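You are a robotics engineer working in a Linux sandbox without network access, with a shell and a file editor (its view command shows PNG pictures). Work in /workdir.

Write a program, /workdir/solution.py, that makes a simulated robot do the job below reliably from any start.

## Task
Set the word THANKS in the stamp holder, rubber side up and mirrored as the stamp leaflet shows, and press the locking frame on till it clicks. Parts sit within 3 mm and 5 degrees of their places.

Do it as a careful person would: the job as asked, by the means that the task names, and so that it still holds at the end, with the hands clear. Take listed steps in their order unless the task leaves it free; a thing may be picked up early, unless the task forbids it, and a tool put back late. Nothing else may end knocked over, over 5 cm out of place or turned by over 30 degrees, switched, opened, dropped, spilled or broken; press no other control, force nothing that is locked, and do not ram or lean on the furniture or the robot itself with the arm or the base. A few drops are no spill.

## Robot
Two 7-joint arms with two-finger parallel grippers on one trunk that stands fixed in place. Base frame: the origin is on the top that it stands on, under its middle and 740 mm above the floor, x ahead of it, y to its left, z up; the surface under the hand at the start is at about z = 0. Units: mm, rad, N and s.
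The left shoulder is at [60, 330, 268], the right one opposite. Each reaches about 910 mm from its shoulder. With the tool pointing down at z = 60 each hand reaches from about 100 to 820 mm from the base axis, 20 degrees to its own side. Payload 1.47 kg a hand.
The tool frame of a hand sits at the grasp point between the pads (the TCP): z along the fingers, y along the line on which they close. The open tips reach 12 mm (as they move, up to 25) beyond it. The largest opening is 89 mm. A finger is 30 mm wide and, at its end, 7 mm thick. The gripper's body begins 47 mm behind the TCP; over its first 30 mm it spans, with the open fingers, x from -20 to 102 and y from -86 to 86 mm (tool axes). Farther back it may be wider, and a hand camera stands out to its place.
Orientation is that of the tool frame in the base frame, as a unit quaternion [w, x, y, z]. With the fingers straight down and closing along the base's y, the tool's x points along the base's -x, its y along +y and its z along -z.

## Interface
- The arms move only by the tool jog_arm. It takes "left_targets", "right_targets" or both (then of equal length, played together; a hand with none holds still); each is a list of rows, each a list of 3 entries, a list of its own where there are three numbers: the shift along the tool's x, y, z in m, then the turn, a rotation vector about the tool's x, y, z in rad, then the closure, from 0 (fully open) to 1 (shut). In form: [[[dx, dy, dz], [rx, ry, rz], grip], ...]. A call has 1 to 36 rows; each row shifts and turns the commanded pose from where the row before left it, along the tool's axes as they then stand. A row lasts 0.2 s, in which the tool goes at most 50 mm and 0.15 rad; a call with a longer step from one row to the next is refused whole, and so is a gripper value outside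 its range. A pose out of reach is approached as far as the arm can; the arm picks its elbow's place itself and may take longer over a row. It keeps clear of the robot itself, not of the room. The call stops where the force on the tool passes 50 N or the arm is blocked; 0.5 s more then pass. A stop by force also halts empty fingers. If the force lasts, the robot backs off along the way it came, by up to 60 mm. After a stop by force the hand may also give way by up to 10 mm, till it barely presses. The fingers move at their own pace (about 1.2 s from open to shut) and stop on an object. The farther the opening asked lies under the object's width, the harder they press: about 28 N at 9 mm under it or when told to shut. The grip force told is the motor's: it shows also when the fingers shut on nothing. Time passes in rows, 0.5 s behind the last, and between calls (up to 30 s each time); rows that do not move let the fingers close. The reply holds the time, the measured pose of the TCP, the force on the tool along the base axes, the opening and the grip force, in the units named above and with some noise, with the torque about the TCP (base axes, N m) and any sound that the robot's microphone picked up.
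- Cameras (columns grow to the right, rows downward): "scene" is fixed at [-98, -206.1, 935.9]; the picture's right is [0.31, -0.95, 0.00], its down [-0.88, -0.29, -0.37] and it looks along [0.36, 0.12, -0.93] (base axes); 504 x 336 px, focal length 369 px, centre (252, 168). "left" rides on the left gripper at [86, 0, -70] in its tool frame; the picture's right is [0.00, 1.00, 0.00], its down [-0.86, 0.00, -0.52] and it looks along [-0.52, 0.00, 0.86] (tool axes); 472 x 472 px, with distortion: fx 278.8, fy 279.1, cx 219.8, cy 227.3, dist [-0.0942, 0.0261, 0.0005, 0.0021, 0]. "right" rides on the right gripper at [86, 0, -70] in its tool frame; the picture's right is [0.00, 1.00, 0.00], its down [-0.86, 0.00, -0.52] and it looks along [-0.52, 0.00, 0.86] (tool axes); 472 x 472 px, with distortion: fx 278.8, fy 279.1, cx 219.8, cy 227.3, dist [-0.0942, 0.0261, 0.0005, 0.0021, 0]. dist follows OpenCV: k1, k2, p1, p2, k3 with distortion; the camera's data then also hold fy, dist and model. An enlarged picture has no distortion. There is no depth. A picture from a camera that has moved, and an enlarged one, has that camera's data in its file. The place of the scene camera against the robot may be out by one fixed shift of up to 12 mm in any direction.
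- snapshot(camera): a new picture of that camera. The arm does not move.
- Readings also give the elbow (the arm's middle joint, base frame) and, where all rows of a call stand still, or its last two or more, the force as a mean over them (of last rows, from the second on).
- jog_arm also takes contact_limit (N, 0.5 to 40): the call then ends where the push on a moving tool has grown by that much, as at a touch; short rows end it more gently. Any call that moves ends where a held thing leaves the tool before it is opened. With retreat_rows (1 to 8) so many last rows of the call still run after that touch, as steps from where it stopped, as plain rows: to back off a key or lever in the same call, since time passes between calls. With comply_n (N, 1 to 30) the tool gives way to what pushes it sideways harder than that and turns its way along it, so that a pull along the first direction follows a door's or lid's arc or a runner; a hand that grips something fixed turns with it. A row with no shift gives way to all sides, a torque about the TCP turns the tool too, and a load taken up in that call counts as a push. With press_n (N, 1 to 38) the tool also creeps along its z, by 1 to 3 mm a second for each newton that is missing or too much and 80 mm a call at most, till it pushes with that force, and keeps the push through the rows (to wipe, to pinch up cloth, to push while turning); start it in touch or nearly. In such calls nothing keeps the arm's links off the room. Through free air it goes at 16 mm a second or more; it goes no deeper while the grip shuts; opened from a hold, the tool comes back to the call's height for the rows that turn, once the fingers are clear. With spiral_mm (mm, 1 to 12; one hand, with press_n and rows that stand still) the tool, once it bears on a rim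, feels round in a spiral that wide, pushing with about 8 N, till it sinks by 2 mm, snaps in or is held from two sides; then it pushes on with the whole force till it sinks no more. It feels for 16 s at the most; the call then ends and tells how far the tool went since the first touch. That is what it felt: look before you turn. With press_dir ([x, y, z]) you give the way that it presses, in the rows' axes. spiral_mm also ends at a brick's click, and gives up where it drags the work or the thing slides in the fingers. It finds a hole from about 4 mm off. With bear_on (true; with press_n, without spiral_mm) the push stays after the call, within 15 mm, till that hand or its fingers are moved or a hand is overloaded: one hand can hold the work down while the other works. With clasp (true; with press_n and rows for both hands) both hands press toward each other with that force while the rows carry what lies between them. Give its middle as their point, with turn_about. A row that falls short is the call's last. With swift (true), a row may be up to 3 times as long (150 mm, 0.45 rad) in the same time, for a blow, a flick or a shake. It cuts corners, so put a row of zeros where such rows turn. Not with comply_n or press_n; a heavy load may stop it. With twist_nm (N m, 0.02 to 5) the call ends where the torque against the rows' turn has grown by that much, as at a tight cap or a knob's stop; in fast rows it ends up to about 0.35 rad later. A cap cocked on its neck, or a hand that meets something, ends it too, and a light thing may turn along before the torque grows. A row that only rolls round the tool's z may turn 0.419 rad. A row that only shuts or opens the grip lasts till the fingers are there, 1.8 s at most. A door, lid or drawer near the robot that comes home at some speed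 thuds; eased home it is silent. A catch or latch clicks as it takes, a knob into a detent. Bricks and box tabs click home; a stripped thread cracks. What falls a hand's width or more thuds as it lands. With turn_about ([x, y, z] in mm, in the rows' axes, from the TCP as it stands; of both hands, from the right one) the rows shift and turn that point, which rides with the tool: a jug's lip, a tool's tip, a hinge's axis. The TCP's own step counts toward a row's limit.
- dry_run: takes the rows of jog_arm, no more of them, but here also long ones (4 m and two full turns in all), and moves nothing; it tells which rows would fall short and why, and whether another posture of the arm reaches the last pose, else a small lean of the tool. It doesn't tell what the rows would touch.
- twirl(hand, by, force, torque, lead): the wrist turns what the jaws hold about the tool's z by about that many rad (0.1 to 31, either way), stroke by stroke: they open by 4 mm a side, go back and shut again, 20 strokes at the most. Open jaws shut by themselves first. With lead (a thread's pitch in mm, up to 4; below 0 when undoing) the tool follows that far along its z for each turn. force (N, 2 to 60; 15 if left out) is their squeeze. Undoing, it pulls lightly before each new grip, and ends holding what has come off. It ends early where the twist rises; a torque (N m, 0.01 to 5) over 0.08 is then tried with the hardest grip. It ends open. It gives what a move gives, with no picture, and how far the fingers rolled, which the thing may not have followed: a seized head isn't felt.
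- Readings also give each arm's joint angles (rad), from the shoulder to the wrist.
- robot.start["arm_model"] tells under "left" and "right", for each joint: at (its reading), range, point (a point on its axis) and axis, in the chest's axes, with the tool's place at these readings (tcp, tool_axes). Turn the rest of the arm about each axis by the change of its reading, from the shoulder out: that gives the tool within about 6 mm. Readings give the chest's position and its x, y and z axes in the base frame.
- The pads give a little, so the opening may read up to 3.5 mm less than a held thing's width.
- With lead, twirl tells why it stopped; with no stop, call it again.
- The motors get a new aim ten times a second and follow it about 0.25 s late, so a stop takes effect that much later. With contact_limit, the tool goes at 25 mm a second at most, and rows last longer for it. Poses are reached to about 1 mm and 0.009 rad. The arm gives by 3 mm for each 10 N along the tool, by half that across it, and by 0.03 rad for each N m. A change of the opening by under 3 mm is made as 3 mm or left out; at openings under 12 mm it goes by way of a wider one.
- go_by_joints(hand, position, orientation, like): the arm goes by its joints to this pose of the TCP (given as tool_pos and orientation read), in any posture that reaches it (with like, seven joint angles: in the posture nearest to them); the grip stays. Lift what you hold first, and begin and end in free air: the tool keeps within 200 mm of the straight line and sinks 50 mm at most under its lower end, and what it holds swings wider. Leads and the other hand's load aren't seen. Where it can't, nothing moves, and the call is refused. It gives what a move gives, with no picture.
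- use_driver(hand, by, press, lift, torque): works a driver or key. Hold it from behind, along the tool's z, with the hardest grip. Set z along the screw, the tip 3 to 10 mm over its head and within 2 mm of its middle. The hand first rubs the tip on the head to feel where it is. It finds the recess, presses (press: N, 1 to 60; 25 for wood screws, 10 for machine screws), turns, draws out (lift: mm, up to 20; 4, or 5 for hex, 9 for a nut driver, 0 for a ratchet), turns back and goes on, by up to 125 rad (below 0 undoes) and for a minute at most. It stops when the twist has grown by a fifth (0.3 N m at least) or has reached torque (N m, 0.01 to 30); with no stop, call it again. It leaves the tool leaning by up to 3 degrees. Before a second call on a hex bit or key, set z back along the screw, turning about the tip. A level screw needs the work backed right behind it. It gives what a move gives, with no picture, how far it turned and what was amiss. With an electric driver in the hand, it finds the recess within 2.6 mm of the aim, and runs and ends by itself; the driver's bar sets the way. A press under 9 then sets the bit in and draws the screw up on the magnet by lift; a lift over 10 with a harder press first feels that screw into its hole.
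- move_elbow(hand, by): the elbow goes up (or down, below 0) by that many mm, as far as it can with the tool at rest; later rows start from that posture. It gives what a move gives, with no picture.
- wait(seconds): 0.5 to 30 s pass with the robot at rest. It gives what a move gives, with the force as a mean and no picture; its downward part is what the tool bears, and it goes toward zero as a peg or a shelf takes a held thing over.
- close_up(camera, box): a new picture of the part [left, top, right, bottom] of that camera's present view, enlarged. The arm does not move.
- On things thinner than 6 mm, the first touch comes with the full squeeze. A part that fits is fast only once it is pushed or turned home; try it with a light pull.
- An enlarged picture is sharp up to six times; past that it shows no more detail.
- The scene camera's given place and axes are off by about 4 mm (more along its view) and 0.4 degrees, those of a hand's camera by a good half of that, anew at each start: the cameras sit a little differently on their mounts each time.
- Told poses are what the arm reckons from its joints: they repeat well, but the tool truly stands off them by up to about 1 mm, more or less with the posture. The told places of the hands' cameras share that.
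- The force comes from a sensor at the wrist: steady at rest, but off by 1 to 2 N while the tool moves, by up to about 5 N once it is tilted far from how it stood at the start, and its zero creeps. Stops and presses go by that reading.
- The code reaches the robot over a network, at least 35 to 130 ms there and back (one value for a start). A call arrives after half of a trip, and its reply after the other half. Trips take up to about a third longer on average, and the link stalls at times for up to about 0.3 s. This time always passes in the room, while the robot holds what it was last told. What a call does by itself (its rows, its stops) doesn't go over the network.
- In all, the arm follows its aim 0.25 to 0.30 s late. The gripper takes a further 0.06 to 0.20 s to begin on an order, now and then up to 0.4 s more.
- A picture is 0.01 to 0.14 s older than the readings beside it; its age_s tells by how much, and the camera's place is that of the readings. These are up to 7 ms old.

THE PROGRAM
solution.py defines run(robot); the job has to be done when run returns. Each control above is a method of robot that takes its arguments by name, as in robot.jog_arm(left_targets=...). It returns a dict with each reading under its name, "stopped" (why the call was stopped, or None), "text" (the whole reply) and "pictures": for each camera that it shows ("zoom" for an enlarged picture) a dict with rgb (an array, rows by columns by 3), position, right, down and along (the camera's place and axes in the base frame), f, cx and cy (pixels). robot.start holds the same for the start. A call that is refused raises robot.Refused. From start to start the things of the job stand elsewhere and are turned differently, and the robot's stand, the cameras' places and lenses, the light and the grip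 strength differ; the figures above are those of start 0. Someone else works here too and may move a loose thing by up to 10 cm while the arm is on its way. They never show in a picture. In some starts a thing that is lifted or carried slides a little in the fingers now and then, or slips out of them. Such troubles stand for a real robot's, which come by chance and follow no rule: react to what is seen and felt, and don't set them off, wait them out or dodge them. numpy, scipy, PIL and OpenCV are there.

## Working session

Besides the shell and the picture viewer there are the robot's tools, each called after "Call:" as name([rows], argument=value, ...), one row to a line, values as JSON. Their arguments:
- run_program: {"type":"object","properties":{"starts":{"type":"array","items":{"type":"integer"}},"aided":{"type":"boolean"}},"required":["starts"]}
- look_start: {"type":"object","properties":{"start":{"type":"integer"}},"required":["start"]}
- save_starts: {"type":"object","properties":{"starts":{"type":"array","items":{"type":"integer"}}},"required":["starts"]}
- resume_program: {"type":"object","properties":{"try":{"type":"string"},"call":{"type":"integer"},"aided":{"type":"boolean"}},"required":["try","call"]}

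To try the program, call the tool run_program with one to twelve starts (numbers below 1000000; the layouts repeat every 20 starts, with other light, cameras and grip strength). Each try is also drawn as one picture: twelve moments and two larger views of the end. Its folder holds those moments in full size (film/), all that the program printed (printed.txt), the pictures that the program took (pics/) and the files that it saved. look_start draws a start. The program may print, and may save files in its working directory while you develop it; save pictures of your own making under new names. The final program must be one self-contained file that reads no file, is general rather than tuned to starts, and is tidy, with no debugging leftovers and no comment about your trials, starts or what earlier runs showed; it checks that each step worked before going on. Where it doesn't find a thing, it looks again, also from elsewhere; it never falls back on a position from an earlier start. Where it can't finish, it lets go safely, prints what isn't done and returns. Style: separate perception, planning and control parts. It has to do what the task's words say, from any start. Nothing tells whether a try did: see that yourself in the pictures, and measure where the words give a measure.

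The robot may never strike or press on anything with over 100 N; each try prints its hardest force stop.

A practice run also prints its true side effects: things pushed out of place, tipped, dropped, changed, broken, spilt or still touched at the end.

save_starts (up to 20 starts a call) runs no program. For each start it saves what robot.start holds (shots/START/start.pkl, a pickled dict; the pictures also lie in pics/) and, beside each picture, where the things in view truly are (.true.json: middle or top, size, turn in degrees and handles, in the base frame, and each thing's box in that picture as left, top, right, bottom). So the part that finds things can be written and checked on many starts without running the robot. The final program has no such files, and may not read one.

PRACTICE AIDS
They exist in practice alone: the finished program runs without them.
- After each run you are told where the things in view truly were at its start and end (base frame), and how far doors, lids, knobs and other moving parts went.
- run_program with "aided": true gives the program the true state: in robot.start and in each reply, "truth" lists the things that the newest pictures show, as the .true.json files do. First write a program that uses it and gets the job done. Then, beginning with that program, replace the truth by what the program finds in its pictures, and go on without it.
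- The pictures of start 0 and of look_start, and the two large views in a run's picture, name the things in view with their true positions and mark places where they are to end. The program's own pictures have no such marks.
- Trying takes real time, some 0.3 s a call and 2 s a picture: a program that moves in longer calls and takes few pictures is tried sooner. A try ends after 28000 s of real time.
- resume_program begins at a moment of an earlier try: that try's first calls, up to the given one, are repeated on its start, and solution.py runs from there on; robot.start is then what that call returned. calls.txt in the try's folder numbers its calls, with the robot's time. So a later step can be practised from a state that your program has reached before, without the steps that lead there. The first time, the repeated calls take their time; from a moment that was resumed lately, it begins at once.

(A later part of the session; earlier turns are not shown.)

```bash
cd /workdir/dev; cat src/p1_base.py src/p2_fit.py
```

```text
"""Set THANKS in the stamp holder, mirrored as the leaflet shows, and click the locking frame on.

Parts of the program: geometry, the kit, perception, planning, control, the job.
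Lengths are in mm, angles in rad, poses are 4 x 4 matrices in the base frame.
"""
import collections
import functools
import heapq
import itertools
import math
import re
from dataclasses import dataclass, field

import cv2
import numpy as np
from scipy.optimize import least_squares
from scipy.spatial.transform import Rotation

# ======================================================================================
# Geometry
# ======================================================================================

X, Y, Z = np.eye(3)
DEG = np.pi / 180


def turn(vector):
    """The rotation matrix of a rotation vector."""
    x, y, z = map(float, vector)
    angle = math.sqrt(x * x + y * y + z * z) + 1e-12
    a, b = math.sin(angle) / angle, 2 * (math.sin(angle / 2) / angle) ** 2
    return np.array([[1 - b * (y * y + z * z), b * x * y - a * z, b * x * z + a * y],
                     [b * x * y + a * z, 1 - b * (x * x + z * z), b * y * z - a * x],
                     [b * x * z - a * y, b * y * z + a * x, 1 - b * (x * x + y * y)]])


def turn_vector(matrix):
    """The rotation vector of a rotation matrix or a pose."""
    axis = np.array([matrix[2, 1] - matrix[1, 2], matrix[0, 2] - matrix[2, 0], matrix[1, 0] - matrix[0, 1]]) / 2
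    sine, cosine = math.hypot(*axis) + 1e-12, (matrix[0, 0] + matrix[1, 1] + matrix[2, 2] - 1) / 2
    return axis * math.atan2(sine, cosine) / sine if cosine > -0.9 else Rotation.from_matrix(matrix[:3, :3]).as_rotvec()


def pose(axes=None, at=(0, 0, 0)):
    result = np.eye(4)
    if axes is not None:
        result[:3, :3] = axes
    result[:3, 3] = at
    return result


def level_pose(x, y, z, yaw):
    return pose(turn(Z * yaw), (x, y, z))


def shifted(start, shift):
    return pose(start[:3, :3], start[:3, 3] + shift)


def inverse(a):
    return pose(a[:3, :3].T, -a[:3, :3].T @ a[:3, 3])


def apply(a, points):
    return np.asarray(points, float) @ a[:3, :3].T + a[:3, 3]


def unit(vector):
    return vector / (np.linalg.norm(vector, axis=-1, keepdims=True) + 1e-12)


def wrap(angle):
    return (angle + np.pi) % (2 * np.pi) - np.pi


def heading(vector):
    return float(np.arctan2(vector[1], vector[0]))


def angle_between(a, b):
    return float(np.arccos(np.clip(unit(a) @ unit(b), -1, 1)))


def blend(a, b, share):
    return pose(a[:3, :3] @ turn(share * turn_vector(inverse(a) @ b)), a[:3, 3] + share * (b[:3, 3] - a[:3, 3]))


def gap(a, b):
    """Distance and angle between two poses."""
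    return math.dist(a[:3, 3], b[:3, 3]), math.acos(min(1.0, max(-1.0, (np.vdot(a[:3, :3], b[:3, :3]) - 1) / 2)))


def is_near(a, b, distance, degrees):
    apart, angle = gap(a, b)
    return apart < distance and angle < degrees * DEG


class Box:
    """A cuboid, given by two corners in a frame of its own."""

    SIGNS = np.array(list(itertools.product((-1, 1), repeat=3)))

    def __init__(self, low, high, frame=None):
        low, high = np.array(low, float), np.array(high, float)
        self.half = np.abs(high - low) / 2
        self.pose = (np.eye(4) if frame is None else frame) @ pose(at=(low + high) / 2)

    def placed(self, frame, grown=0.0):
        return Box(-self.half - grown, self.half + grown, frame @ self.pose)

    def distance(self, points):
        excess = np.abs(apply(inverse(self.pose), points)) - self.half
        return np.linalg.norm(np.maximum(excess, 0), axis=-1) + np.minimum(excess.max(-1), 0)

    def hides(self, points, eye):
        """Whether the box lies between the eye and each point."""
        local = inverse(self.pose)
        start = apply(local, points)
        way = apply(local, eye) - start
        way[np.abs(way) < 1e-9] = 1e-9
        a, b = (-self.half - start) / way, (self.half - start) / way
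        enter, leave = np.minimum(a, b).max(-1), np.maximum(a, b).min(-1)
        return (enter < leave) & (leave > 0) & (enter < 1)

    def corners(self):
        return apply(self.pose, self.SIGNS * self.half)

    def skin(self, step):
        """Points on the surface, at most a step apart."""
        ticks = [np.linspace(-h, h, int(np.ceil(2 * h / step)) + 1) for h in self.half]
        grid = np.stack(np.meshgrid(*ticks), -1).reshape(-1, 3)
        return apply(self.pose, grid[(np.abs(grid) > self.half - 1e-6).any(1)])


class Shape:
    """A solid as boxes, and as the edges that a camera sees of it.

    Each edge point has a direction and the normals of the two faces that meet in it. It shows when
    the number of these faces that look at the eye lies in its range. With light_top, the first
    face is lighter than what lies beyond the edge. A real edge may lie off by the shape's play.
    """

    RIDGE, OUTLINE, GROOVE = (1, 2), (1, 1), (2, 2)

    def __init__(self, step, light_top=False, play=0.2):
        self.step, self.light_top, self.play = step, light_top, play
        self.boxes = []
        self.table = np.zeros((0, 14))

    def line(self, start, end, face_a, face_b, shows):
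        start, end = np.array(start, float), np.array(end, float)
        count = max(2, int(round(np.linalg.norm(end - start) / self.step)))
        points = start + np.outer((np.arange(count) + 0.5) / count, end - start)
        rest = np.r_[unit(end - start), face_a, face_b, shows]
        self.table = np.vstack([self.table, np.hstack([points, np.tile(rest, (count, 1))])])

    def ring(self, half, z, radius, face, shows, middle=(0, 0), sides=(X, -X, Y, -Y), outward=1):
        """The straight parts of a level rectangle with rounded corners."""
        half = np.r_[half, 0]
        for side in sides:
            along = np.cross(Z, side)
            centre = np.r_[middle, z] + side * half
            reach = along * (np.abs(along) @ half - radius - 0.3)
            self.line(centre - reach, centre + reach, face, outward * side, shows)

    def uprights(self, half, low, high, radius, middle=(0, 0)):
        """The outlines of the four rounded upright corners of a prism."""
        for angle in (np.arange(12) + 0.5) * np.pi / 6:
            out, before, after = (turn(Z * (angle + d)) @ X for d in (0, -np.pi / 12, np.pi / 12))
            foot = np.r_[middle, 0] + np.sign(out) * (np.r_[half, 0] - radius) * (1, 1, 0) + radius * out
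            self.line(foot + Z * (low + 0.5), foot + Z * (high - 0.5), before, after, self.OUTLINE)

    def block(self, half, low, high, middle=(0, 0)):
        self.boxes.append(Box(np.r_[np.subtract(middle, half), low], np.r_[np.add(middle, half), high]))

    def edges_seen(self, eye):
        """Points, directions and outward directions of the edges that show from an eye in the shape's frame."""
        return self._edges_seen(tuple(3 * np.round(eye / 3)))

    @functools.lru_cache(maxsize=512)
    def _edges_seen(self, eye):
        view = eye - self.table[:, :3]
        facing = sum(np.einsum('ij,ij->i', self.table[:, k:k + 3], view) > 0 for k in (6, 9))
        rows = self.table[(facing >= self.table[:, 12]) & (facing <= self.table[:, 13])]
        for box in self.boxes:
            rows = rows[~box.placed(np.eye(4), -0.45).hides(rows[:, :3], eye)]
        return rows[:, :3], rows[:, 3:6], rows[:, 9:12]

    def solids(self, at, grown=0.0):
        return [box.placed(at, grown) for box in self.boxes]


# ======================================================================================
# The kit
# ======================================================================================
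# Each part's frame lies in the middle of its underside, z up. A peg's letter has its top
# toward +y. The holder's x runs along the row toward the word's first letter.

WORD = 'THANKS'
BOARD_HALF, MAT_TOP, RAIL_WIDTH, RAIL_TOP = (220.0, 115.0), 10.0, 12.5, 28.0
PEG_FOOT, PEG_BODY, PEG_PAD, PEG_LETTER = (10.0, 12.0), (10.0, 9.0), (8.8, 7.8), (6.0, 6.6)
PEG_SHOULDER, PEG_BODY_TOP, PEG_PAD_TOP, PEG_HEIGHT = 11.6, 33.0, 34.2, 35.6
HOLDER_HALF, HOLDER_HEIGHT = (83.8, 23.0), 22.0
POCKET_HALF, POCKET_PITCH, POCKET_DEPTH = (10.3, 12.3), 23.1, 12.0
FRAME_HALF, FRAME_WINDOW = (88.0, 23.0), (68.3, 9.5)
FRAME_TAB, FRAME_HEIGHT = 10.0, 16.0
LEAFLET_HALF_WIDTH, LEAFLET_DEPTH, LEAFLET_HEIGHT, LEAFLET_LEAN = 210.0, 195.0, 265.0, 28 * DEG

MAT_COLOUR, WOOD_COLOUR, POCKET_COLOUR = (87, 105, 96), (165, 132, 93), (80, 63, 44)
PAPER_COLOUR, TABLE_COLOUR, HEAD_COLOUR = (195, 195, 195), (167, 155, 134), (135, 128, 125)
# Each peg's paint: its hue, the leeway in hue, and the saturations between which a pixel comes to count.
PAINTS = {'T': (4, 22, 0.18, 0.30), 'H': (83, 12, 0.55, 0.75), 'A': (177, 18, 0.30, 0.42),
          'N': (-116, 20, 0.35, 0.50), 'K': (61, 12, 0.66, 0.80), 'S': (-62, 24, 0.25, 0.38)}

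STROKE_WIDTH = 2.35
_S_HALF = [(-3.9, 3.9), (-2.2, 5.2), (0, 5.5), (2.4, 5.1), (3.8, 3.9), (4.15, 2.4), (3.2, 0.8), (0, 0)]
STROKES = {
    'T': [[(-5, 5.5), (5, 5.5)], [(0, 5.5), (0, -5.5)]],
    'H': [[(-4.5, -5.5), (-4.5, 5.5)], [(4.5, -5.5), (4.5, 5.5)], [(-4.5, 0), (4.5, 0)]],
    'A': [[(-5, -5.5), (0, 5.5), (5, -5.5)], [(-3.5, -2.4), (3.5, -2.4)]],
    'N': [[(-4.5, 5.5), (-4.5, -5.5), (4.5, 5.5), (4.5, -5.5)]],
    'K': [[(4, -5.5), (4, 5.5)], [(4, -1.1), (-4.5, 5.5)], [(1.2, 1.1), (-4.7, -5.5)]],
    'S': [_S_HALF, [(-x, -y) for x, y in _S_HALF]],
}
SAME_UPSIDE_DOWN = 'HNS'


def pocket_x(index):
    return (2.5 - index) * POCKET_PITCH


def seat(letter):
    """A letter's place in the holder's frame."""
    return pose(at=(pocket_x(WORD.index(letter)), 0, HOLDER_HEIGHT - POCKET_DEPTH))


def on_mat(part):
    return level_pose(*part[:2, 3], MAT_TOP, heading(part[:3, 0]))


def add_letter(shape, letter, at=np.eye(4)):
    """The raised strokes on a peg's pad, with the edges that lie clear of the other strokes."""
    boxes, edges = [], Shape(shape.step)
    for stroke in STROKES[letter]:
        for start, end in zip(stroke, stroke[1:]):
            way = np.subtract(end, start)
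            frame, length, half = at @ level_pose(*start, 0, heading(way)), np.linalg.norm(way), STROKE_WIDTH / 2
            boxes.append(Box((0, -half, PEG_PAD_TOP - 1), (length, half, PEG_HEIGHT + 1), frame))
            for side, (z, shows) in itertools.product((-1, 1), ((PEG_PAD_TOP, Shape.GROOVE), (PEG_HEIGHT, Shape.OUTLINE))):
                edges.line(*apply(frame, [(0, side * half, z), (length, side * half, z)]), Z, side * frame[:3, 1], shows)
    clear = np.all([box.distance(edges.table[:, :3]) > -0.15 for box in boxes], axis=0)
    shape.table = np.vstack([shape.table, edges.table[clear]])
    shape.boxes += [Box(-box.half + Z, box.half - Z, box.pose) for box in boxes]
    return shape


def make_peg(letter=None):
    shape = Shape(1.0)
    shape.block(PEG_FOOT, 0, PEG_SHOULDER)
    shape.block(PEG_BODY, PEG_SHOULDER, PEG_BODY_TOP)
    shape.block(PEG_PAD, PEG_BODY_TOP, PEG_PAD_TOP)
    if letter:
        add_letter(shape, letter)
    else:
        shape.block(PEG_LETTER, PEG_PAD_TOP, PEG_HEIGHT)
    shape.ring(PEG_FOOT, 0, 1.2, -Z, Shape.RIDGE)
    shape.ring(PEG_FOOT, PEG_SHOULDER, 1.2, Z, Shape.RIDGE, sides=(Y, -Y))
    shape.ring(PEG_BODY, PEG_SHOULDER, 1.2, Z, Shape.GROOVE, sides=(Y, -Y))
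    shape.ring(PEG_BODY, PEG_BODY_TOP, 1.2, Z, Shape.RIDGE)
    shape.ring(PEG_PAD, PEG_BODY_TOP, 1.0, Z, Shape.GROOVE)
    shape.ring(PEG_PAD, PEG_PAD_TOP, 1.0, Z, Shape.RIDGE)
    shape.uprights(PEG_FOOT, 0, PEG_SHOULDER, 1.2)
    shape.uprights(PEG_BODY, PEG_SHOULDER, PEG_BODY_TOP, 1.2)
    return shape


def make_holder():
    shape = Shape(2.0, light_top=True)
    shape.block(HOLDER_HALF, 0, HOLDER_HEIGHT)
    shape.ring(HOLDER_HALF, HOLDER_HEIGHT, 3.0, Z, Shape.RIDGE)
    for index in range(len(WORD)):
        shape.ring(POCKET_HALF, HOLDER_HEIGHT, 0.5, Z, Shape.RIDGE, (pocket_x(index), 0), outward=-1)
    return shape


def make_row():
    """The heads of the pegs when all are seated, in the holder's frame."""
    shape, floor = Shape(1.5, play=0.45), HOLDER_HEIGHT - POCKET_DEPTH
    for index, letter in enumerate(WORD):
        middle = (pocket_x(index), 0)
        add_letter(shape, letter, seat(letter))
        shape.block(PEG_BODY, HOLDER_HEIGHT, floor + PEG_BODY_TOP, middle)
        shape.block(PEG_PAD, floor + PEG_BODY_TOP, floor + PEG_PAD_TOP, middle)
        shape.ring(PEG_BODY, floor + PEG_BODY_TOP, 1.2, Z, Shape.RIDGE, middle)
        shape.ring(PEG_PAD, floor + PEG_BODY_TOP, 1.0, Z, Shape.GROOVE, middle)
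        shape.ring(PEG_PAD, floor + PEG_PAD_TOP, 1.0, Z, Shape.RIDGE, middle)
    return shape


def make_frame():
    shape = Shape(2.0, light_top=True)
    rail = (FRAME_HALF[1] - FRAME_WINDOW[1]) / 2
    end = (FRAME_HALF[0] - FRAME_WINDOW[0]) / 2
    for sign in (-1, 1):
        shape.block((FRAME_HALF[0], rail), FRAME_TAB, FRAME_HEIGHT, (0, sign * (FRAME_HALF[1] - rail)))
        shape.block((end, FRAME_HALF[1]), FRAME_TAB, FRAME_HEIGHT, (sign * (FRAME_HALF[0] - end), 0))
        shape.block((1.8, 13), 0, FRAME_TAB, (sign * (FRAME_HALF[0] - 1.8), 0))
    for z, face in ((FRAME_HEIGHT, Z), (FRAME_TAB, -Z)):
        shape.ring(FRAME_HALF, z, 3.0, face, Shape.RIDGE)
        shape.ring(FRAME_WINDOW, z, 0.5, face, Shape.RIDGE, outward=-1)
    return shape


def make_board():
    shape = Shape(5.0)
    shape.block(BOARD_HALF, 0, MAT_TOP)
    mat_half = (BOARD_HALF[0] - RAIL_WIDTH, BOARD_HALF[1])
    shape.ring(mat_half, MAT_TOP, 0, Z, Shape.RIDGE, sides=(Y, -Y))
    shape.ring(mat_half, MAT_TOP, 0, Z, Shape.GROOVE, sides=(X, -X), outward=-1)
    for sign in (-1, 1):
        half, middle = (RAIL_WIDTH / 2, BOARD_HALF[1]), (sign * (BOARD_HALF[0] - RAIL_WIDTH / 2), 0)
        shape.block(half, MAT_TOP, RAIL_TOP, middle)
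        shape.ring(half, RAIL_TOP, 0, Z, Shape.RIDGE, middle, sides=(X, -X))
    return shape


def make_leaflet():
    """The leaflet on its stand; its frame lies in the middle of its lower edge, y away from the robot."""
    shape = Shape(5.0)
    half = LEAFLET_HALF_WIDTH + 80  # its ends are found only roughly
    for top in np.linspace(0, LEAFLET_HEIGHT, 19)[1:]:
        front = (top - LEAFLET_HEIGHT / 18) * np.tan(LEAFLET_LEAN)
        shape.boxes.append(Box((-half, front, 0), (half, LEAFLET_DEPTH, top)))
    return shape


PEG, HOLDER, ROW, FRAME = make_peg(), make_holder(), make_row(), make_frame()
BOARD, LEAFLET = make_board(), make_leaflet()
LETTERS = {letter: add_letter(Shape(0.7), letter) for letter in WORD}
LETTERED = {letter: make_peg(letter) for letter in WORD}
PEG_MIDDLE = np.array([0, 0, PEG_HEIGHT / 2])
PEG_CORNERS = np.vstack([box.corners() for box in PEG.boxes])
SKIN_DEPTH = 1.5
PEG_SKIN = np.vstack([box.skin(6) for box in PEG.solids(np.eye(4), -SKIN_DEPTH)[:2]] + [Z * (PEG_HEIGHT - SKIN_DEPTH)])
FRAME_CORNERS = np.array([(x * FRAME_WINDOW[0], y * FRAME_WINDOW[1], FRAME_TAB) for x in (-1, 1) for y in (-1, 1)])
FRAME_SKIN = np.vstack([box.skin(6) for box in FRAME.solids(np.eye(4), -SKIN_DEPTH)])
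FRAME_MIDDLE = Z * (FRAME_TAB + FRAME_HEIGHT) / 2
FRAME_OVER = pose(turn(X * np.pi), 2 * FRAME_MIDDLE)  # turns the frame over and leaves its plate in place
FRAME_SEAT = pose(at=(0, 0, HOLDER_HEIGHT - FRAME_TAB))
HALF_TURN = pose(turn(Z * np.pi))


# ======================================================================================
# Perception
# ======================================================================================

class View:
    """An undistorted picture with the pose of its camera."""

    def __init__(self, picture, mount_fix=np.eye(4), balance=np.ones(3), blockers=()):
        axes = np.stack([picture['right'], picture['down'], picture['along']], 1)
        self.told = pose(Rotation.from_matrix(axes).as_matrix(), picture['position'])
        self.pose = self.told @ mount_fix
        self.f = float(picture['f'])
        self.centre = np.array([picture['cx'], picture['cy']], float) - 0.5
        self.rgb = np.asarray(picture['rgb'], np.float32) * np.float32(balance)
        self.smooth = cv2.GaussianBlur(self.rgb, (0, 0), 1.1)
        self.size = np.array(self.rgb.shape[1::-1])
        self.blockers = list(blockers)

    @property
    def eye(self):
        return self.pose[:3, 3]

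    def project(self, points):
        local = apply(inverse(self.pose), points)
        return self.centre + self.f * local[..., :2] / np.maximum(local[..., 2:], 1e-3)

    def scale(self, point):
        """Pixels per mm at a point."""
        return self.f / max(apply(inverse(self.pose), point)[2], 1.0)

    def rays(self, pixels):
        flat = (np.asarray(pixels, float) - self.centre) / self.f
        return np.concatenate([flat, np.ones_like(flat[..., :1])], -1) @ self.pose[:3, :3].T

    def on_level(self, pixels, z):
        rays = self.rays(pixels)
        return self.eye + rays * (z - self.eye[2]) / np.minimum(rays[..., 2:], -1e-3)

    def flattened(self, image, frame, reach, step):
        """An image of this view redrawn on a frame's xy plane, so many steps to each side of its origin."""
        corners = np.array([(0, 0), (2, 0), (2, 2), (0, 2)]) * reach
        pixels = self.project(apply(frame, np.c_[(corners - reach) * step, np.zeros(4)]))
        warp = cv2.getPerspectiveTransform(np.float32(pixels), np.float32(corners))
        return cv2.warpPerspective(image, warp, tuple((2 * reach + 1).tolist()), borderMode=cv2.BORDER_REPLICATE)

    def shows(self, points, margin=3, blockers=()):
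        pixels = self.project(points)
        seen = ((pixels >= margin) & (pixels <= self.size - 1 - margin)).all(-1)
        for box in [*self.blockers, *blockers]:
            seen &= ~box.hides(points, self.eye)
        return seen


def sample(image, pixels):
    """Values of an image at an array of positions with two leading axes."""
    pixels = np.asarray(pixels, np.float32)
    return cv2.remap(image, pixels[..., 0], pixels[..., 1], cv2.INTER_LINEAR, borderMode=cv2.BORDER_REPLICATE)


@dataclass
class Matches:
    """Edge points of a shape, and the edges of a picture that they were matched with."""
    points: np.ndarray
    normals: np.ndarray
    targets: np.ndarray
    strength: np.ndarray

    def misses(self, view, at):
        return np.einsum('ij,ij->i', view.project(apply(at, self.points)) - self.targets, self.normals)


def match_edges(view, shape, at, reach, blockers=()):
    """For each visible edge point, the best edge of the picture within a reach (mm) across it."""
    edges = shape.edges_seen(apply(inverse(at), view.eye))
    seen = view.shows(apply(at, edges[0]), blockers=blockers)
    points, directions, outward = (part[seen] for part in edges)
    if len(points) < 4:
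        return Matches(points[:0], np.zeros((0, 2)), np.zeros((0, 2)), np.zeros(0))
    pixels = view.project(apply(at, points))
    along = unit(view.project(apply(at, points + 0.2 * directions)) - pixels)
    normals = along[:, ::-1] * (1, -1)
    away = view.project(apply(at, points + 0.2 * outward)) - pixels
    normals *= np.where(np.einsum('ij,ij->i', normals, away) < 0, -1, 1)[:, None]
    span = max(2.0, reach * view.scale(apply(at, points.mean(0))))
    steps = np.arange(-int(span) - 3, int(span) + 4)
    across = pixels[:, None] + steps[None, :, None] * normals[:, None]
    profile = sum(sample(view.smooth, across + side * along[:, None]) for side in (-2, 0, 2)) / 3
    change = (profile[:, 2:] - profile[:, :-2]) / 2
    slope = np.linalg.norm(change, axis=-1)
    if shape.light_top:
        slope *= np.where(change[..., 0] > 0, 0.2, 1)
    before, here, after = slope[:, :-2], slope[:, 1:-1], slope[:, 2:]
    steps = steps[2:-2]
    rating = np.where((here >= before) & (here > after), here, 0) * np.exp(-0.5 * (steps / (0.7 * span)) ** 2)
    rows, best = np.arange(len(points)), rating.argmax(1)
    a, b, c = before[rows, best], here[rows, best], after[rows, best]
    offset = steps[best] + np.clip(0.5 * (a - c) / np.minimum(a - 2 * b + c, -1e-6), -0.5, 0.5)
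    strength = np.where(rating[rows, best] > 0, b, 0)
    return Matches(points, normals, pixels + offset[:, None] * normals, strength)


@dataclass
class Fit:
    """A fitted pose, the share of the visible edge that the pictures confirm, and the fit's looseness."""
    pose: np.ndarray
    support: float
    count: int
    spread: np.ndarray = field(default_factory=lambda: np.full(6, np.inf))


# How far a fit may shift along and turn about each axis.
NEARLY_FIXED = (0.3, 0.3, 0.3, 0.005, 0.005, 0.01)
ON_LEVEL = (20, 20, 0.01, 1e-4, 1e-4, 0.5)
NEAR_LEVEL = (20, 20, 1, 0.003, 0.003, 0.5)
ROUGHLY_LEVEL = (20, 20, 4, 0.008, 0.008, 0.5)
ANY_WAY = (20, 20, 8, 0.3, 0.3, 0.5)
EDGE_FAINT, EDGE_CLEAR = 1.5, 5.0


def edge_weight(strength):
    return np.clip((strength - EDGE_FAINT) / (EDGE_CLEAR - EDGE_FAINT), 0, 1)


def fit_pose(views, shape, start, freedom=ON_LEVEL, reaches=(2.5, 1.5, 0.8, 0.5), axes=np.eye(3), blockers=(),
             expected=None):
    """Move a shape till its edges lie on those of the views.

    freedom tells how far it may shift along and turn about the given axes from the expected pose.
    """
    middle = shape.table[:, :3].mean(0)
    expected = start if expected is None else expected
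    stiffness = np.diag(1 / np.square(freedom))
    at, spread = start.copy(), np.full(6, np.inf)
    for reach in reaches:
        found = [(view, match_edges(view, shape, at, reach, blockers)) for view in views]
        found = [(view, m) for view, m in found if len(m.points)]
        if not found:
            return Fit(start, 0.0, 0)
        for _ in range(4):
            pivot = apply(at, middle)
            drift = np.r_[axes.T @ (pivot - apply(expected, middle)),
                          axes.T @ turn_vector(at[:3, :3] @ expected[:3, :3].T)]
            normal, pull = stiffness.copy(), -stiffness @ drift
            for view, m in found:
                world = apply(at, m.points)
                local = apply(inverse(view.pose), world)
                lens = np.c_[m.normals, -np.einsum('ij,ij->i', m.normals, local[:, :2]) / local[:, 2]]
                slope = (lens * view.f / local[:, 2:]) @ view.pose[:3, :3].T
                jacobian = np.c_[slope @ axes, np.cross(world - pivot, slope) @ axes]
                miss = m.misses(view, at)
                tolerance = max(0.6, 0.25 * reach * view.scale(pivot))
                weight = edge_weight(m.strength) / (1 + (miss / tolerance) ** 2) ** 2 / (2 * tolerance) ** 2
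                normal += jacobian.T @ (jacobian * weight[:, None])
                pull -= jacobian.T @ (miss * weight)
            step = np.linalg.solve(normal, pull)
            at = pose(turn(axes @ step[3:]), pivot + axes @ step[:3]) @ pose(at=-pivot) @ at
        spread = np.sqrt(np.diag(np.linalg.inv(normal)))
    agree = np.concatenate([edge_weight(m.strength) * (np.abs(m.misses(view, at)) < max(1.0, shape.play * view.scale(pivot)))
                            for view, m in found])
    return Fit(at, float(agree.mean()), len(agree), spread)


def solve_mount(views, fits):
    """The error of a hand camera's told pose, and the holder's pose, from views of it from several sides."""
    found = [match_edges(view, HOLDER, fit.pose, 0.6) for view, fit in zip(views, fits)]
    mean = np.mean([fit.pose[:3, 3] for fit in fits], axis=0)
    yaw = heading(fits[0].pose[:3, 0])
    prior = np.r_[[4.0] * 3, [0.006] * 3, 1e3, 1e3, 1.0, 1.0, np.tile([0.3] * 3 + [0.0015] * 3, len(views))]

    def unpack(v):
        return pose(turn(v[3:6]), v[:3]), level_pose(mean[0] + v[6], mean[1] + v[7], MAT_TOP + v[8], yaw + v[9])

    def residuals(v):
        fix, holder = unpack(v)
        parts = [v / prior]
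        for view, m, slack in zip(views, found, v[10:].reshape(-1, 6)):
            seen_at = view.pose @ inverse(view.told @ fix) @ holder @ pose(turn(slack[3:]), slack[:3])
            parts.append(np.arcsinh(m.misses(view, seen_at) / 0.5) * edge_weight(m.strength) * 0.3)
        return np.concatenate(parts)

    return unpack(least_squares(residuals, np.zeros(len(prior)), x_scale=np.minimum(prior, 1)).x)
```

```bash
cd /workdir/dev; cat src/p3_find.py src/p4_scene.py
```

```text
def tones(rgb):
    """Lightness and two colour differences, in which a colour cast is a mere offset."""
    red, green, blue = np.moveaxis(np.log(np.asarray(rgb, np.float32) + 6), -1, 0)
    return np.stack([0.15 * (red + green + blue), red - green, (red + green - 2 * blue) * 0.577], -1)


class Pattern:
    """What something flat looks like from above, drawn in its own frame."""

    def __init__(self, half, step, colour):
        self.step = step
        self.half = np.round(np.divide(half, step)).astype(int)
        self.fine = np.full((*(8 * (2 * self.half[::-1] + 1)), 3), colour, np.uint8)

    def spot(self, point):
        return tuple(np.round(8 * (np.divide(point, self.step) + self.half + 0.5) - 0.5).astype(int).tolist())

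    def patch(self, half, colour, middle=(0, 0)):
        cv2.rectangle(self.fine, self.spot(np.subtract(middle, half)), self.spot(np.add(middle, half)), colour, -1)
        return self

    def strokes(self, lines, width, colour):
        for line in lines:
            cv2.polylines(self.fine, [np.array([self.spot(p) for p in line])], False, colour, round(8 * width / self.step))
        return self

    def search(self, view, centre, radius, yaws, look=tones):
        """The best match for each yaw on the level of the centre, as (score, pose), the best first."""
        drawn = look(cv2.GaussianBlur(cv2.resize(self.fine, None, fx=1 / 8, fy=1 / 8, interpolation=cv2.INTER_AREA),
                                      (0, 0), 0.6))
        image = look(cv2.GaussianBlur(view.rgb, (0, 0), max(0.5, 0.5 * self.step * view.scale(centre))))
        margin = int(radius / self.step)
        reach = self.half + margin
        results = []
        for yaw in yaws:
            frame = level_pose(*centre, yaw)
            scores = cv2.matchTemplate(view.flattened(image, frame, reach, self.step), drawn, cv2.TM_CCOEFF_NORMED)
            _, score, _, spot = cv2.minMaxLoc(np.nan_to_num(scores))
            results.append((score, frame @ pose(at=(*((np.array(spot) - margin) * self.step), 0))))
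        return sorted(results, key=lambda result: -result[0])


def holder_pattern(seated):
    pattern = Pattern(np.add(HOLDER_HALF, 9), 2, MAT_COLOUR).patch(HOLDER_HALF, WOOD_COLOUR)
    for index, letter in enumerate(WORD):
        pattern.patch(POCKET_HALF, HEAD_COLOUR if letter in seated else POCKET_COLOUR, (pocket_x(index), 0))
    return pattern


def make_patterns():
    mat_half = (BOARD_HALF[0] - RAIL_WIDTH, BOARD_HALF[1])
    patterns = {
        BOARD: Pattern(np.add(mat_half, 16), 4, TABLE_COLOUR).patch(mat_half, MAT_COLOUR),
        FRAME: Pattern(np.add(FRAME_HALF, 9), 2, MAT_COLOUR).patch(FRAME_HALF, PAPER_COLOUR)
        .patch(FRAME_WINDOW, MAT_COLOUR),
        LEAFLET: Pattern((LEAFLET_HALF_WIDTH + 30, 18), 3, TABLE_COLOUR)
        .patch((LEAFLET_HALF_WIDTH, 20), PAPER_COLOUR, (0, 20)),
    }
    for letter, lines in STROKES.items():
        patterns[letter] = (Pattern(PEG_BODY, 0.5, (100,) * 3).patch(PEG_PAD, PAPER_COLOUR)
                            .strokes(lines, STROKE_WIDTH, (55,) * 3))
    return patterns


PATTERNS = make_patterns()


def find_board(view, centre):
    """The board's pose, with its y pointing away from the robot."""
    score, at = PATTERNS[BOARD].search(view, (*centre, MAT_TOP), 260, np.arange(-126, -53, 3) * DEG)[0]
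    if score < 0.3:
        return None
    return fit_pose([view], BOARD, shifted(at, -Z * MAT_TOP), reaches=(8, 5, 3)).pose


def white_balance(view, board):
    """The gains that give the mat its own colour."""
    grid = np.stack(np.meshgrid(np.arange(-190, 191, 8), np.arange(-100, 101, 8), [MAT_TOP]), -1).reshape(-1, 3)
    points = apply(board, grid)
    return MAT_COLOUR / np.median(sample(view.smooth, view.project(points[view.shows(points)])[None])[0], axis=0)


def find_leaflet(view, board):
    yaws = heading(board[:3, 0]) + np.arange(-20, 21) * DEG
    centre = apply(board, (0, BOARD_HALF[1] + 90, 0))
    matches = PATTERNS[LEAFLET].search(view, centre, 190, yaws, look=lambda rgb: tones(rgb)[..., 1:] @ np.float32([-1, 1]))
    return matches[0][1] if matches[0][0] > 0.4 else None


def find_bar(view, pattern, height, board):
    """The holder's or the frame's rough pose on the mat, from a view of the whole board; or None."""
    score, at = pattern.search(view, (*board[:2, 3], MAT_TOP + height), 220, np.arange(-180, 0, 4) * DEG)[0]
    note('bar', height, score, at[:3, 3])  # DEV
    return shifted(at, -Z * height) if score > 0.35 else None


def track(views, shape, last, blockers=(), freedom=ON_LEVEL, enough=0.92):
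    """The fit of something that lies within some millimetres of a pose."""
    best = fit_pose(views, shape, last, freedom, (1.5, 0.8, 0.5), blockers=blockers)
    for nudge in sorted(itertools.product(range(-9, 10, 3), (-4, 0, 4), [0]), key=np.linalg.norm):
        if best.support > enough or best.count == 0:
            break
        fit = fit_pose(views, shape, last @ pose(at=nudge), freedom, (4, 2.5, 1.5, 0.8, 0.5), blockers=blockers)
        best = max(best, fit, key=lambda option: option.support)
    return best


def paint_map(view, letter, slack=1.0):
    """How much each pixel looks like the paint of a letter's peg, from 0 to 1."""
    hue, leeway, pale, full = PAINTS[letter]
    _, a, b = np.moveaxis(tones(view.smooth), -1, 0)
    off = np.abs(wrap(np.arctan2(b, a) - hue * DEG)) / (slack * leeway * DEG)
    bright = np.clip((view.smooth.max(-1) - 20) / 15, 0, 1)
    return np.clip(3 - 3 * off, 0, 1) * np.clip((np.hypot(a, b) - pale) / (full - pale), 0, 1) * bright


def paint_spots(view, letter, level, allowed, count=8):
    """Places on a level where a view shows a peg's paint, as (amount, point), the likeliest first."""
    size = 9 * view.scale(view.on_level(view.size / 2, level))
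    amount = cv2.GaussianBlur(paint_map(view, letter).astype(np.float32), (0, 0), size)
    peaks = np.argwhere((amount >= cv2.dilate(amount, np.ones((int(2 * size) | 1,) * 2))) & (amount > 0.015))
    points = view.on_level(peaks[:, ::-1], level)
    keep = view.shows(points, 0) & allowed(points)
    return sorted(zip(amount[tuple(peaks.T)][keep], points[keep]), key=lambda spot: -spot[0])[:count]


def resting(axes, point, level):
    """A peg turned in a given way that rests on a level, with its middle over a point."""
    at = pose(axes, np.r_[point[:2], 0] - axes @ PEG_MIDDLE)
    return shifted(at, Z * (level - lowest_of(at)))


def lowest_of(peg):
    return apply(peg, PEG_CORNERS)[:, 2].min()


def middle_of(peg):
    return apply(peg, PEG_MIDDLE)


def stands(peg):
    return peg[2, 2] > np.cos(12 * DEG)


UPRIGHT, ON_SIDE, ON_HEAD = np.eye(3), turn(Y * np.pi / 2), turn(X * np.pi)
ON_SHOULDER = turn(X * (np.pi / 2 + np.arctan((PEG_FOOT[1] - PEG_BODY[1]) / (PEG_BODY_TOP - PEG_SHOULDER))))
RESTS = (UPRIGHT, ON_SIDE, ON_SHOULDER, ON_HEAD)
LEANING = [turn(Y * tilt * DEG) @ turn(Z * roll * DEG) for tilt in range(15, 166, 15) for roll in (0, 45, 90, 135)]


def grey(rgb):
    return np.float32(rgb).min(-1)


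def shows_letter(view, peg):
    return unit(apply(inverse(peg), view.eye) - Z * PEG_HEIGHT)[2] > 0.35


def turned_round(view, letter, peg):
    """Whether a view shows a peg's letter half a turn from where its pose has it."""
    if letter in SAME_UPSIDE_DOWN or not shows_letter(view, peg):
        return False
    as_posed, turned = (fit_pose([view], LETTERS[letter], at, NEARLY_FIXED, (0.6, 0.4)).support for at in (peg, peg @ HALF_TURN))
    return turned > as_posed + 0.08


def standing_guesses(view, letter, near, levels):
    """Poses of a standing peg whose letter matches the view."""
    yaws = np.arange(0, 180 if letter in SAME_UPSIDE_DOWN else 360, 8) * DEG
    guesses = []
    for level in levels:
        centre = view.on_level(view.project(near + Z * 10), level + PEG_PAD_TOP + 0.7)
        score, at = PATTERNS[letter].search(view, centre, 26, yaws, look=grey)[0]
        if score > 0.45:
            guesses.append(shifted(at, -Z * (PEG_PAD_TOP + 0.7)))
    return guesses


class Blob:
    """The pixels of a peg near a point: those more like its paint than like anything around it."""

    def __init__(self, view, letter, near):
        self.view, self.near, self.shrink = view, near, max(1, int(view.scale(near) / 1.5))
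        size = view.size // self.shrink

        def small(image):
            return cv2.resize(image, tuple(size), interpolation=cv2.INTER_AREA)

        paint, colour = small(paint_map(view, letter)), tones(small(view.smooth))[..., 1:]
        pixels = np.stack(np.meshgrid(*(np.arange(n) for n in size)), -1) * self.shrink
        offset = (pixels - view.project(near)) / view.scale(near)
        away, sector = np.linalg.norm(offset, axis=-1), np.round(np.arctan2(offset[..., 1], offset[..., 0]) * 1.5)
        seed, rim = (paint > 0.5) & (away < 28), (paint < 0.1) & (away > 28) & (away < 42)
        self.mask = np.zeros_like(seed)
        if seed.sum() >= 20 and rim.any():
            around = [np.median(colour[rim & (sector == k)], axis=0) for k in np.unique(sector[rim])]
            unlike_around = np.linalg.norm(colour[..., None, :] - around, axis=-1).min(-1)
            alike = np.linalg.norm(colour - np.median(colour[seed], axis=0), axis=-1) < 1.3 * unlike_around
            alike |= small(paint_map(view, letter, slack=2.2)) > 0.8
            labels = cv2.connectedComponents(cv2.morphologyEx(np.uint8(alike), cv2.MORPH_OPEN, np.ones((3, 3))))[1]
            votes = np.bincount(labels[seed], minlength=2)[1:]
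            self.mask = (labels == 1 + votes.argmax()) & votes.any()

    def outline(self, at, with_pad):
        """A peg in a pose as the view would show it, with or without its pad, whose grey may pass for paint."""
        image = np.zeros(self.mask.shape, np.uint8)
        foot, body, pad, _ = PEG.boxes
        shows_pad = apply(inverse(at), self.view.eye)[2] > PEG_PAD_TOP
        for box, value in [(foot, 1), (body, 1)] + [(pad, int(with_pad))] * int(shows_pad):
            corners = (self.view.project(apply(at, box.corners())) + 0.5) / self.shrink - 0.5
            cv2.fillConvexPoly(image, cv2.convexHull(np.round(16 * corners).astype(np.int32)), value, shift=4)
        return image > 0

    def overlap(self, at, pads=(False, True)):
        outlines = [self.outline(at, with_pad) for with_pad in pads]
        return max((outline & self.mask).sum() / max((outline | self.mask).sum(), 1) for outline in outlines)

    def centre_of(self, mask):
        moments = cv2.moments(np.uint8(mask))
        return (np.array([moments['m10'], moments['m01']]) / max(moments['m00'], 1) + 0.5) * self.shrink - 0.5

    def guesses(self, rests, levels):
        """The poses that best match the blob, two for each way to rest and each level, the best first."""
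        guesses, centre = [], self.centre_of(self.mask)
        for level, rest in itertools.product(levels if self.mask.any() else (), rests):
            middle = self.view.on_level(centre, middle_of(resting(rest, self.near, level))[2])
            options = []
            for yaw, with_pad in itertools.product(np.arange(0, 360, 10) * DEG, (False, True)):
                at = resting(turn(Z * yaw) @ rest, middle, level)
                if shows_letter(self.view, at) or not with_pad:
                    at = shifted(at, middle - self.view.on_level(self.centre_of(self.outline(at, with_pad)), middle[2]))
                    options.append((self.overlap(at, [with_pad]), yaw, at))
            options.sort(key=lambda option: -option[0])
            guesses += [options[0], next(option for option in options if abs(wrap(option[1] - options[0][1])) > 60 * DEG)]
        return [at for score, _, at in sorted(guesses, key=lambda guess: -guess[0]) if score > 0.5]


def find_peg(view, letter, near, scene, last=None):
    """The fit of a letter's peg near a point, whether it stands, lies or leans on something; or None."""
    levels, blockers, blob = scene.levels_near(near), scene.blockers([letter]), Blob(view, letter, near)
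    options = []

    def consider(guesses, freedom, reaches, handicap=0.0):
        for at in guesses:
            shape = LETTERED[letter] if shows_letter(view, at) else PEG
            fit = fit_pose([view], shape, at, freedom, reaches, blockers=blockers)
            if turned_round(view, letter, fit.pose):
                fit = fit_pose([view], shape, fit.pose @ HALF_TURN, freedom, reaches, blockers=blockers)
            if fit.support > 0.4 and fit.count > 40:
                misfit = min(scene.misfit(fit.pose), 15)
                options.append((fit.support + blob.overlap(fit.pose) - 0.02 * misfit - handicap, fit))

    def best_rating():
        return max((rating for rating, _ in options), default=0.0)

    standing = standing_guesses(view, letter, near, levels)
    consider(standing, ON_LEVEL, (1.5, 0.8, 0.5))
    if last is not None:
        nudged = [shifted(last, (x, y, 0)) for x in (-2, 0, 2) for y in (-2, 0, 2)]
        consider(nudged, ON_LEVEL, (2, 1.2, 0.6))
        if scene.is_propped(last):
            consider(nudged, ANY_WAY, (2, 1.2, 0.8, 0.5))
    if not any(fit.support > 0.7 for _, fit in options):
        consider(blob.guesses(RESTS, levels), ON_LEVEL, (3, 2, 1.2, 0.6))
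    if best_rating() < 1.45 and len(levels) > 1 and not any(fit.support > 0.82 for _, fit in options):
        consider(standing + blob.guesses(LEANING, [np.mean(levels)])[:24], ANY_WAY, (3, 2, 1.2, 0.8, 0.5), 0.15)
    note('  peg', letter, [(round(r, 2), round(f.support, 2), int(np.degrees(np.arccos(min(1, f.pose[2, 2]))))) for r, f in sorted(options, key=lambda o: -o[0])[:3]])  # DEV
    rating, fit = max(options, key=lambda option: option[0], default=(0.0, None))
    return fit if rating > 0.95 or fit and fit.support > 0.68 else None


def is_seated(view, letter, scene):
    """Whether a view shows a letter's peg at the bottom of its pocket and the right way round."""
    at, blockers = scene.holder @ seat(letter), scene.blockers([letter, BOARD])
    fit = fit_pose([view], LETTERED[letter], at, (1, 1, 4, 0.05, 0.05, 0.05), (1.5, 1, 0.6, 0.4), blockers=blockers)
    head = pose(at=Z * PEG_HEIGHT)
    note('seated?', letter, apply(inverse(at @ head) @ fit.pose @ head, (0, 0, 0)), round(fit.support, 2))  # DEV
    in_place = is_near(fit.pose @ head, at @ head, 2.2, 4)
    return fit.support > 0.68 and in_place and not turned_round(view, letter, fit.pose)


def lies_flat(frame):
    return abs(frame[2, 2]) > np.cos(4 * DEG) and apply(frame, FRAME_MIDDLE)[2] < MAT_TOP + FRAME_HEIGHT


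def face_up(frame):
    """A pose with the frame's plate in the same place, and with its z upward."""
    return frame if frame[2, 2] > 0 else frame @ FRAME_OVER


def frame_guesses(view, centre):
    """Poses of a tilted or level frame around the best match for it in a view."""
    _, seen = PATTERNS[FRAME].search(view, (*centre[:2], MAT_TOP + 18), 200, np.arange(-180, 0, 3) * DEG, look=grey)[0]
    spots = view.project(apply(seen, [(0, aside, 0) for aside in range(-18, 19, 6)]))
    middles = [middle for height in range(4, 53, 8) for middle in view.on_level(spots, height)]
    tilts = [turn(Y * pitch * DEG) @ turn(X * roll * DEG) for pitch in (-10, -5, 0, 5, 10) for roll in range(-90, 90, 10)]
    return [pose(seen[:3, :3] @ tilt, middle) @ pose(at=-FRAME_MIDDLE) for middle in middles for tilt in tilts]


def find_fallen_frame(views, centre, scene):
    """The fit of the frame, which may lie either way up or lean on something, from views from several sides; or None."""
    def lightness(view, guesses, offsets):
        points = np.array([(x, y, FRAME_MIDDLE[2], 1) for x in range(-60, 61, 12) for y in offsets])
        return sample(grey(view.smooth), view.project((guesses @ points.T).transpose(0, 2, 1)[..., :3])).mean(1)

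    def rating(fit):
        return fit.support - 0.03 * min(abs(scene.frame_gap(fit.pose)), 10)

    guesses = np.array([guess for view in views for guess in frame_guesses(view, centre)])
    contrast = sum(lightness(view, guesses, (-20, -13, 13, 20)) - lightness(view, guesses, (-30, 0, 30)) for view in views)
    blockers = scene.blockers([FRAME, BOARD])
    fits = [fit_pose(views, FRAME, guess, ANY_WAY, (6, 4, 2.5, 1.5, 1), blockers=blockers)
            for guess in guesses[np.argsort(-contrast)[:12]]]
    best = max(fits + [Fit(fit.pose @ FRAME_OVER, fit.support, fit.count) for fit in fits], key=rating)
    note('fallen', [(round(f.support, 2), f.count) for f in fits[:6]], apply(best.pose, FRAME_MIDDLE), best.pose[:3, 2], round(rating(best), 2), scene.frame_gap(best.pose))  # DEV
    return best if rating(best) > 0.55 and best.count > 300 else None


def find_held(views, shape, tool, part_in_tool, blockers):
    """The fit of a part between the fingers, which may have slid along them or swung about their line."""
    def slid(along_x, along_z, swing, across=0.0):
        return tool @ pose(turn(Y * swing), (along_x, across, 20 + along_z)) @ pose(at=(0, 0, -20)) @ part_in_tool

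    def promise(at):
        matches = match_edges(views[0], shape, at, 0.8, blockers)
        return np.minimum(matches.strength, 2 * EDGE_CLEAR).sum() / (len(matches.points) + 20)

    def fitted(at):
        return fit_pose(views, shape, at, (3, 0.7, 3, 0.01, 0.1, 0.01), (0.9, 0.6, 0.4, 0.3), tool[:3, :3], blockers)

    def rating(fit):
        distance, angle = gap(fit.pose, tool @ part_in_tool)
        return fit.support * fit.count / (fit.count + 10) - 0.01 * min(distance + 20 * angle, 6)

    nudges = [(0, 0, 0), (0, 0, 0, 0.6), (0, 0, 0, -0.6), (0.6, 0.5, 0), (-0.6, -0.5, 0), (0, 0, 0.04), (0, 0, -0.04)]
    fits = [fitted(slid(*nudge)) for nudge in nudges]
    if max(fit.support for fit in fits) < (0.68 if shape is FRAME else 0.86):
        slides = itertools.product(np.arange(-6, 7, 1.5), np.arange(-3, 10, 1.5), (0, -0.1, 0.1, -0.25, 0.25, -0.45, 0.45))
        fits += [fitted(at) for at in sorted((slid(*slide) for slide in slides), key=promise, reverse=True)[:16]]
    for _ in range(2):
        best = max(fits, key=rating).pose
        fits += [fitted(best @ inverse(tool @ part_in_tool) @ slid(*nudge)) for nudge in nudges[1:]]
    return max(fits, key=rating)


class Scene:
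    """What is known of the things on the table. A thing without a pose has to be looked for."""

    def __init__(self):
        self.board = self.leaflet = self.holder = self.frame = None
        self.loose = {}
        self.seated = set()

    def pegs(self):
        seated = {letter: self.holder @ seat(letter) for letter in self.seated if self.holder is not None}
        return {**self.loose, **seated}

    def parts(self, without=()):
        """Shapes and poses of the known things; those left out are named by their letter or their shape."""
        named = [(shape, shape, at) for shape, at in
                 ((BOARD, self.board), (LEAFLET, self.leaflet), (HOLDER, self.holder), (FRAME, self.frame))]
        named += [(letter, PEG, at) for letter, at in self.pegs().items()]
        return [(shape, at) for name, shape, at in named if at is not None and name not in without]

    def solids(self, without=()):
        return [box for shape, at in self.parts(without) for box in shape.solids(at)]

    def blockers(self, without=()):
        """Boxes that hide edges from a camera, but not those of a thing that stands on them."""
        return [box for shape, at in self.parts([*without, LEAFLET])
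                for box in shape.solids(at, 1.0 if shape is PEG else -0.5)]

    def levels_under(self, points):
        """The height of what lies under each point."""
        levels = np.zeros(len(points))
        for box in self.solids(without=[*WORD, LEAFLET]):
            inside = box.distance(np.c_[points[:, :2], np.full(len(points), box.pose[2, 3])]) < 0
            levels[inside] = np.maximum(levels[inside], box.pose[2, 3] + box.half[2])
        for letter in WORD * (self.holder is not None):
            floor = self.holder @ seat(letter)
            levels[(np.abs(apply(inverse(floor), points)[:, :2]) < POCKET_HALF).all(1)] = floor[2, 3]
        return levels

    def levels_near(self, point):
        """The heights on which a peg seen at about this point may rest."""
        around = point + 7 * np.array([(x, y, 0) for x in range(-4, 5) for y in range(-4, 5)])
        return sorted(set(np.round(self.levels_under(around))))

    def misfit(self, peg):
        """How far a peg's pose is from resting on what lies under it."""
        points = apply(peg, PEG_SKIN)
        return abs((points[:, 2] - self.levels_under(points)).min() - SKIN_DEPTH)

    def is_propped(self, peg):
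        """Whether a peg leans on something, rather than standing or lying flat."""
        return min(abs(angle_between(peg[:3, 2], Z) - np.arccos(rest[2, 2])) for rest in RESTS) > 0.5 * DEG or self.misfit(peg) > 1

    def frame_gap(self, frame, without=()):
        """The least gap from the frame in a pose to the table and what stands on it; below 0 where they overlap."""
        points = apply(frame, FRAME_SKIN)
        return min(points[:, 2].min(), *(box.distance(points).min() for box in self.solids([FRAME, *without]))) - SKIN_DEPTH

    def frame_height(self):
        """How far the frame lies above its seat on the holder; infinite unless it is down around the pegs."""
        if self.frame is None or self.holder is None:
            return np.inf
        corners = FRAME_CORNERS * np.where(self.frame[:3, 0] @ self.holder[:3, 0] < 0, (-1, -1, 1), 1)
        off = apply(inverse(self.holder @ FRAME_SEAT) @ self.frame, corners) - FRAME_CORNERS
        return off[:, 2].mean() if np.abs(off[:, :2]).max() < 3 and off[:, 2].max() < 12 else np.inf
```

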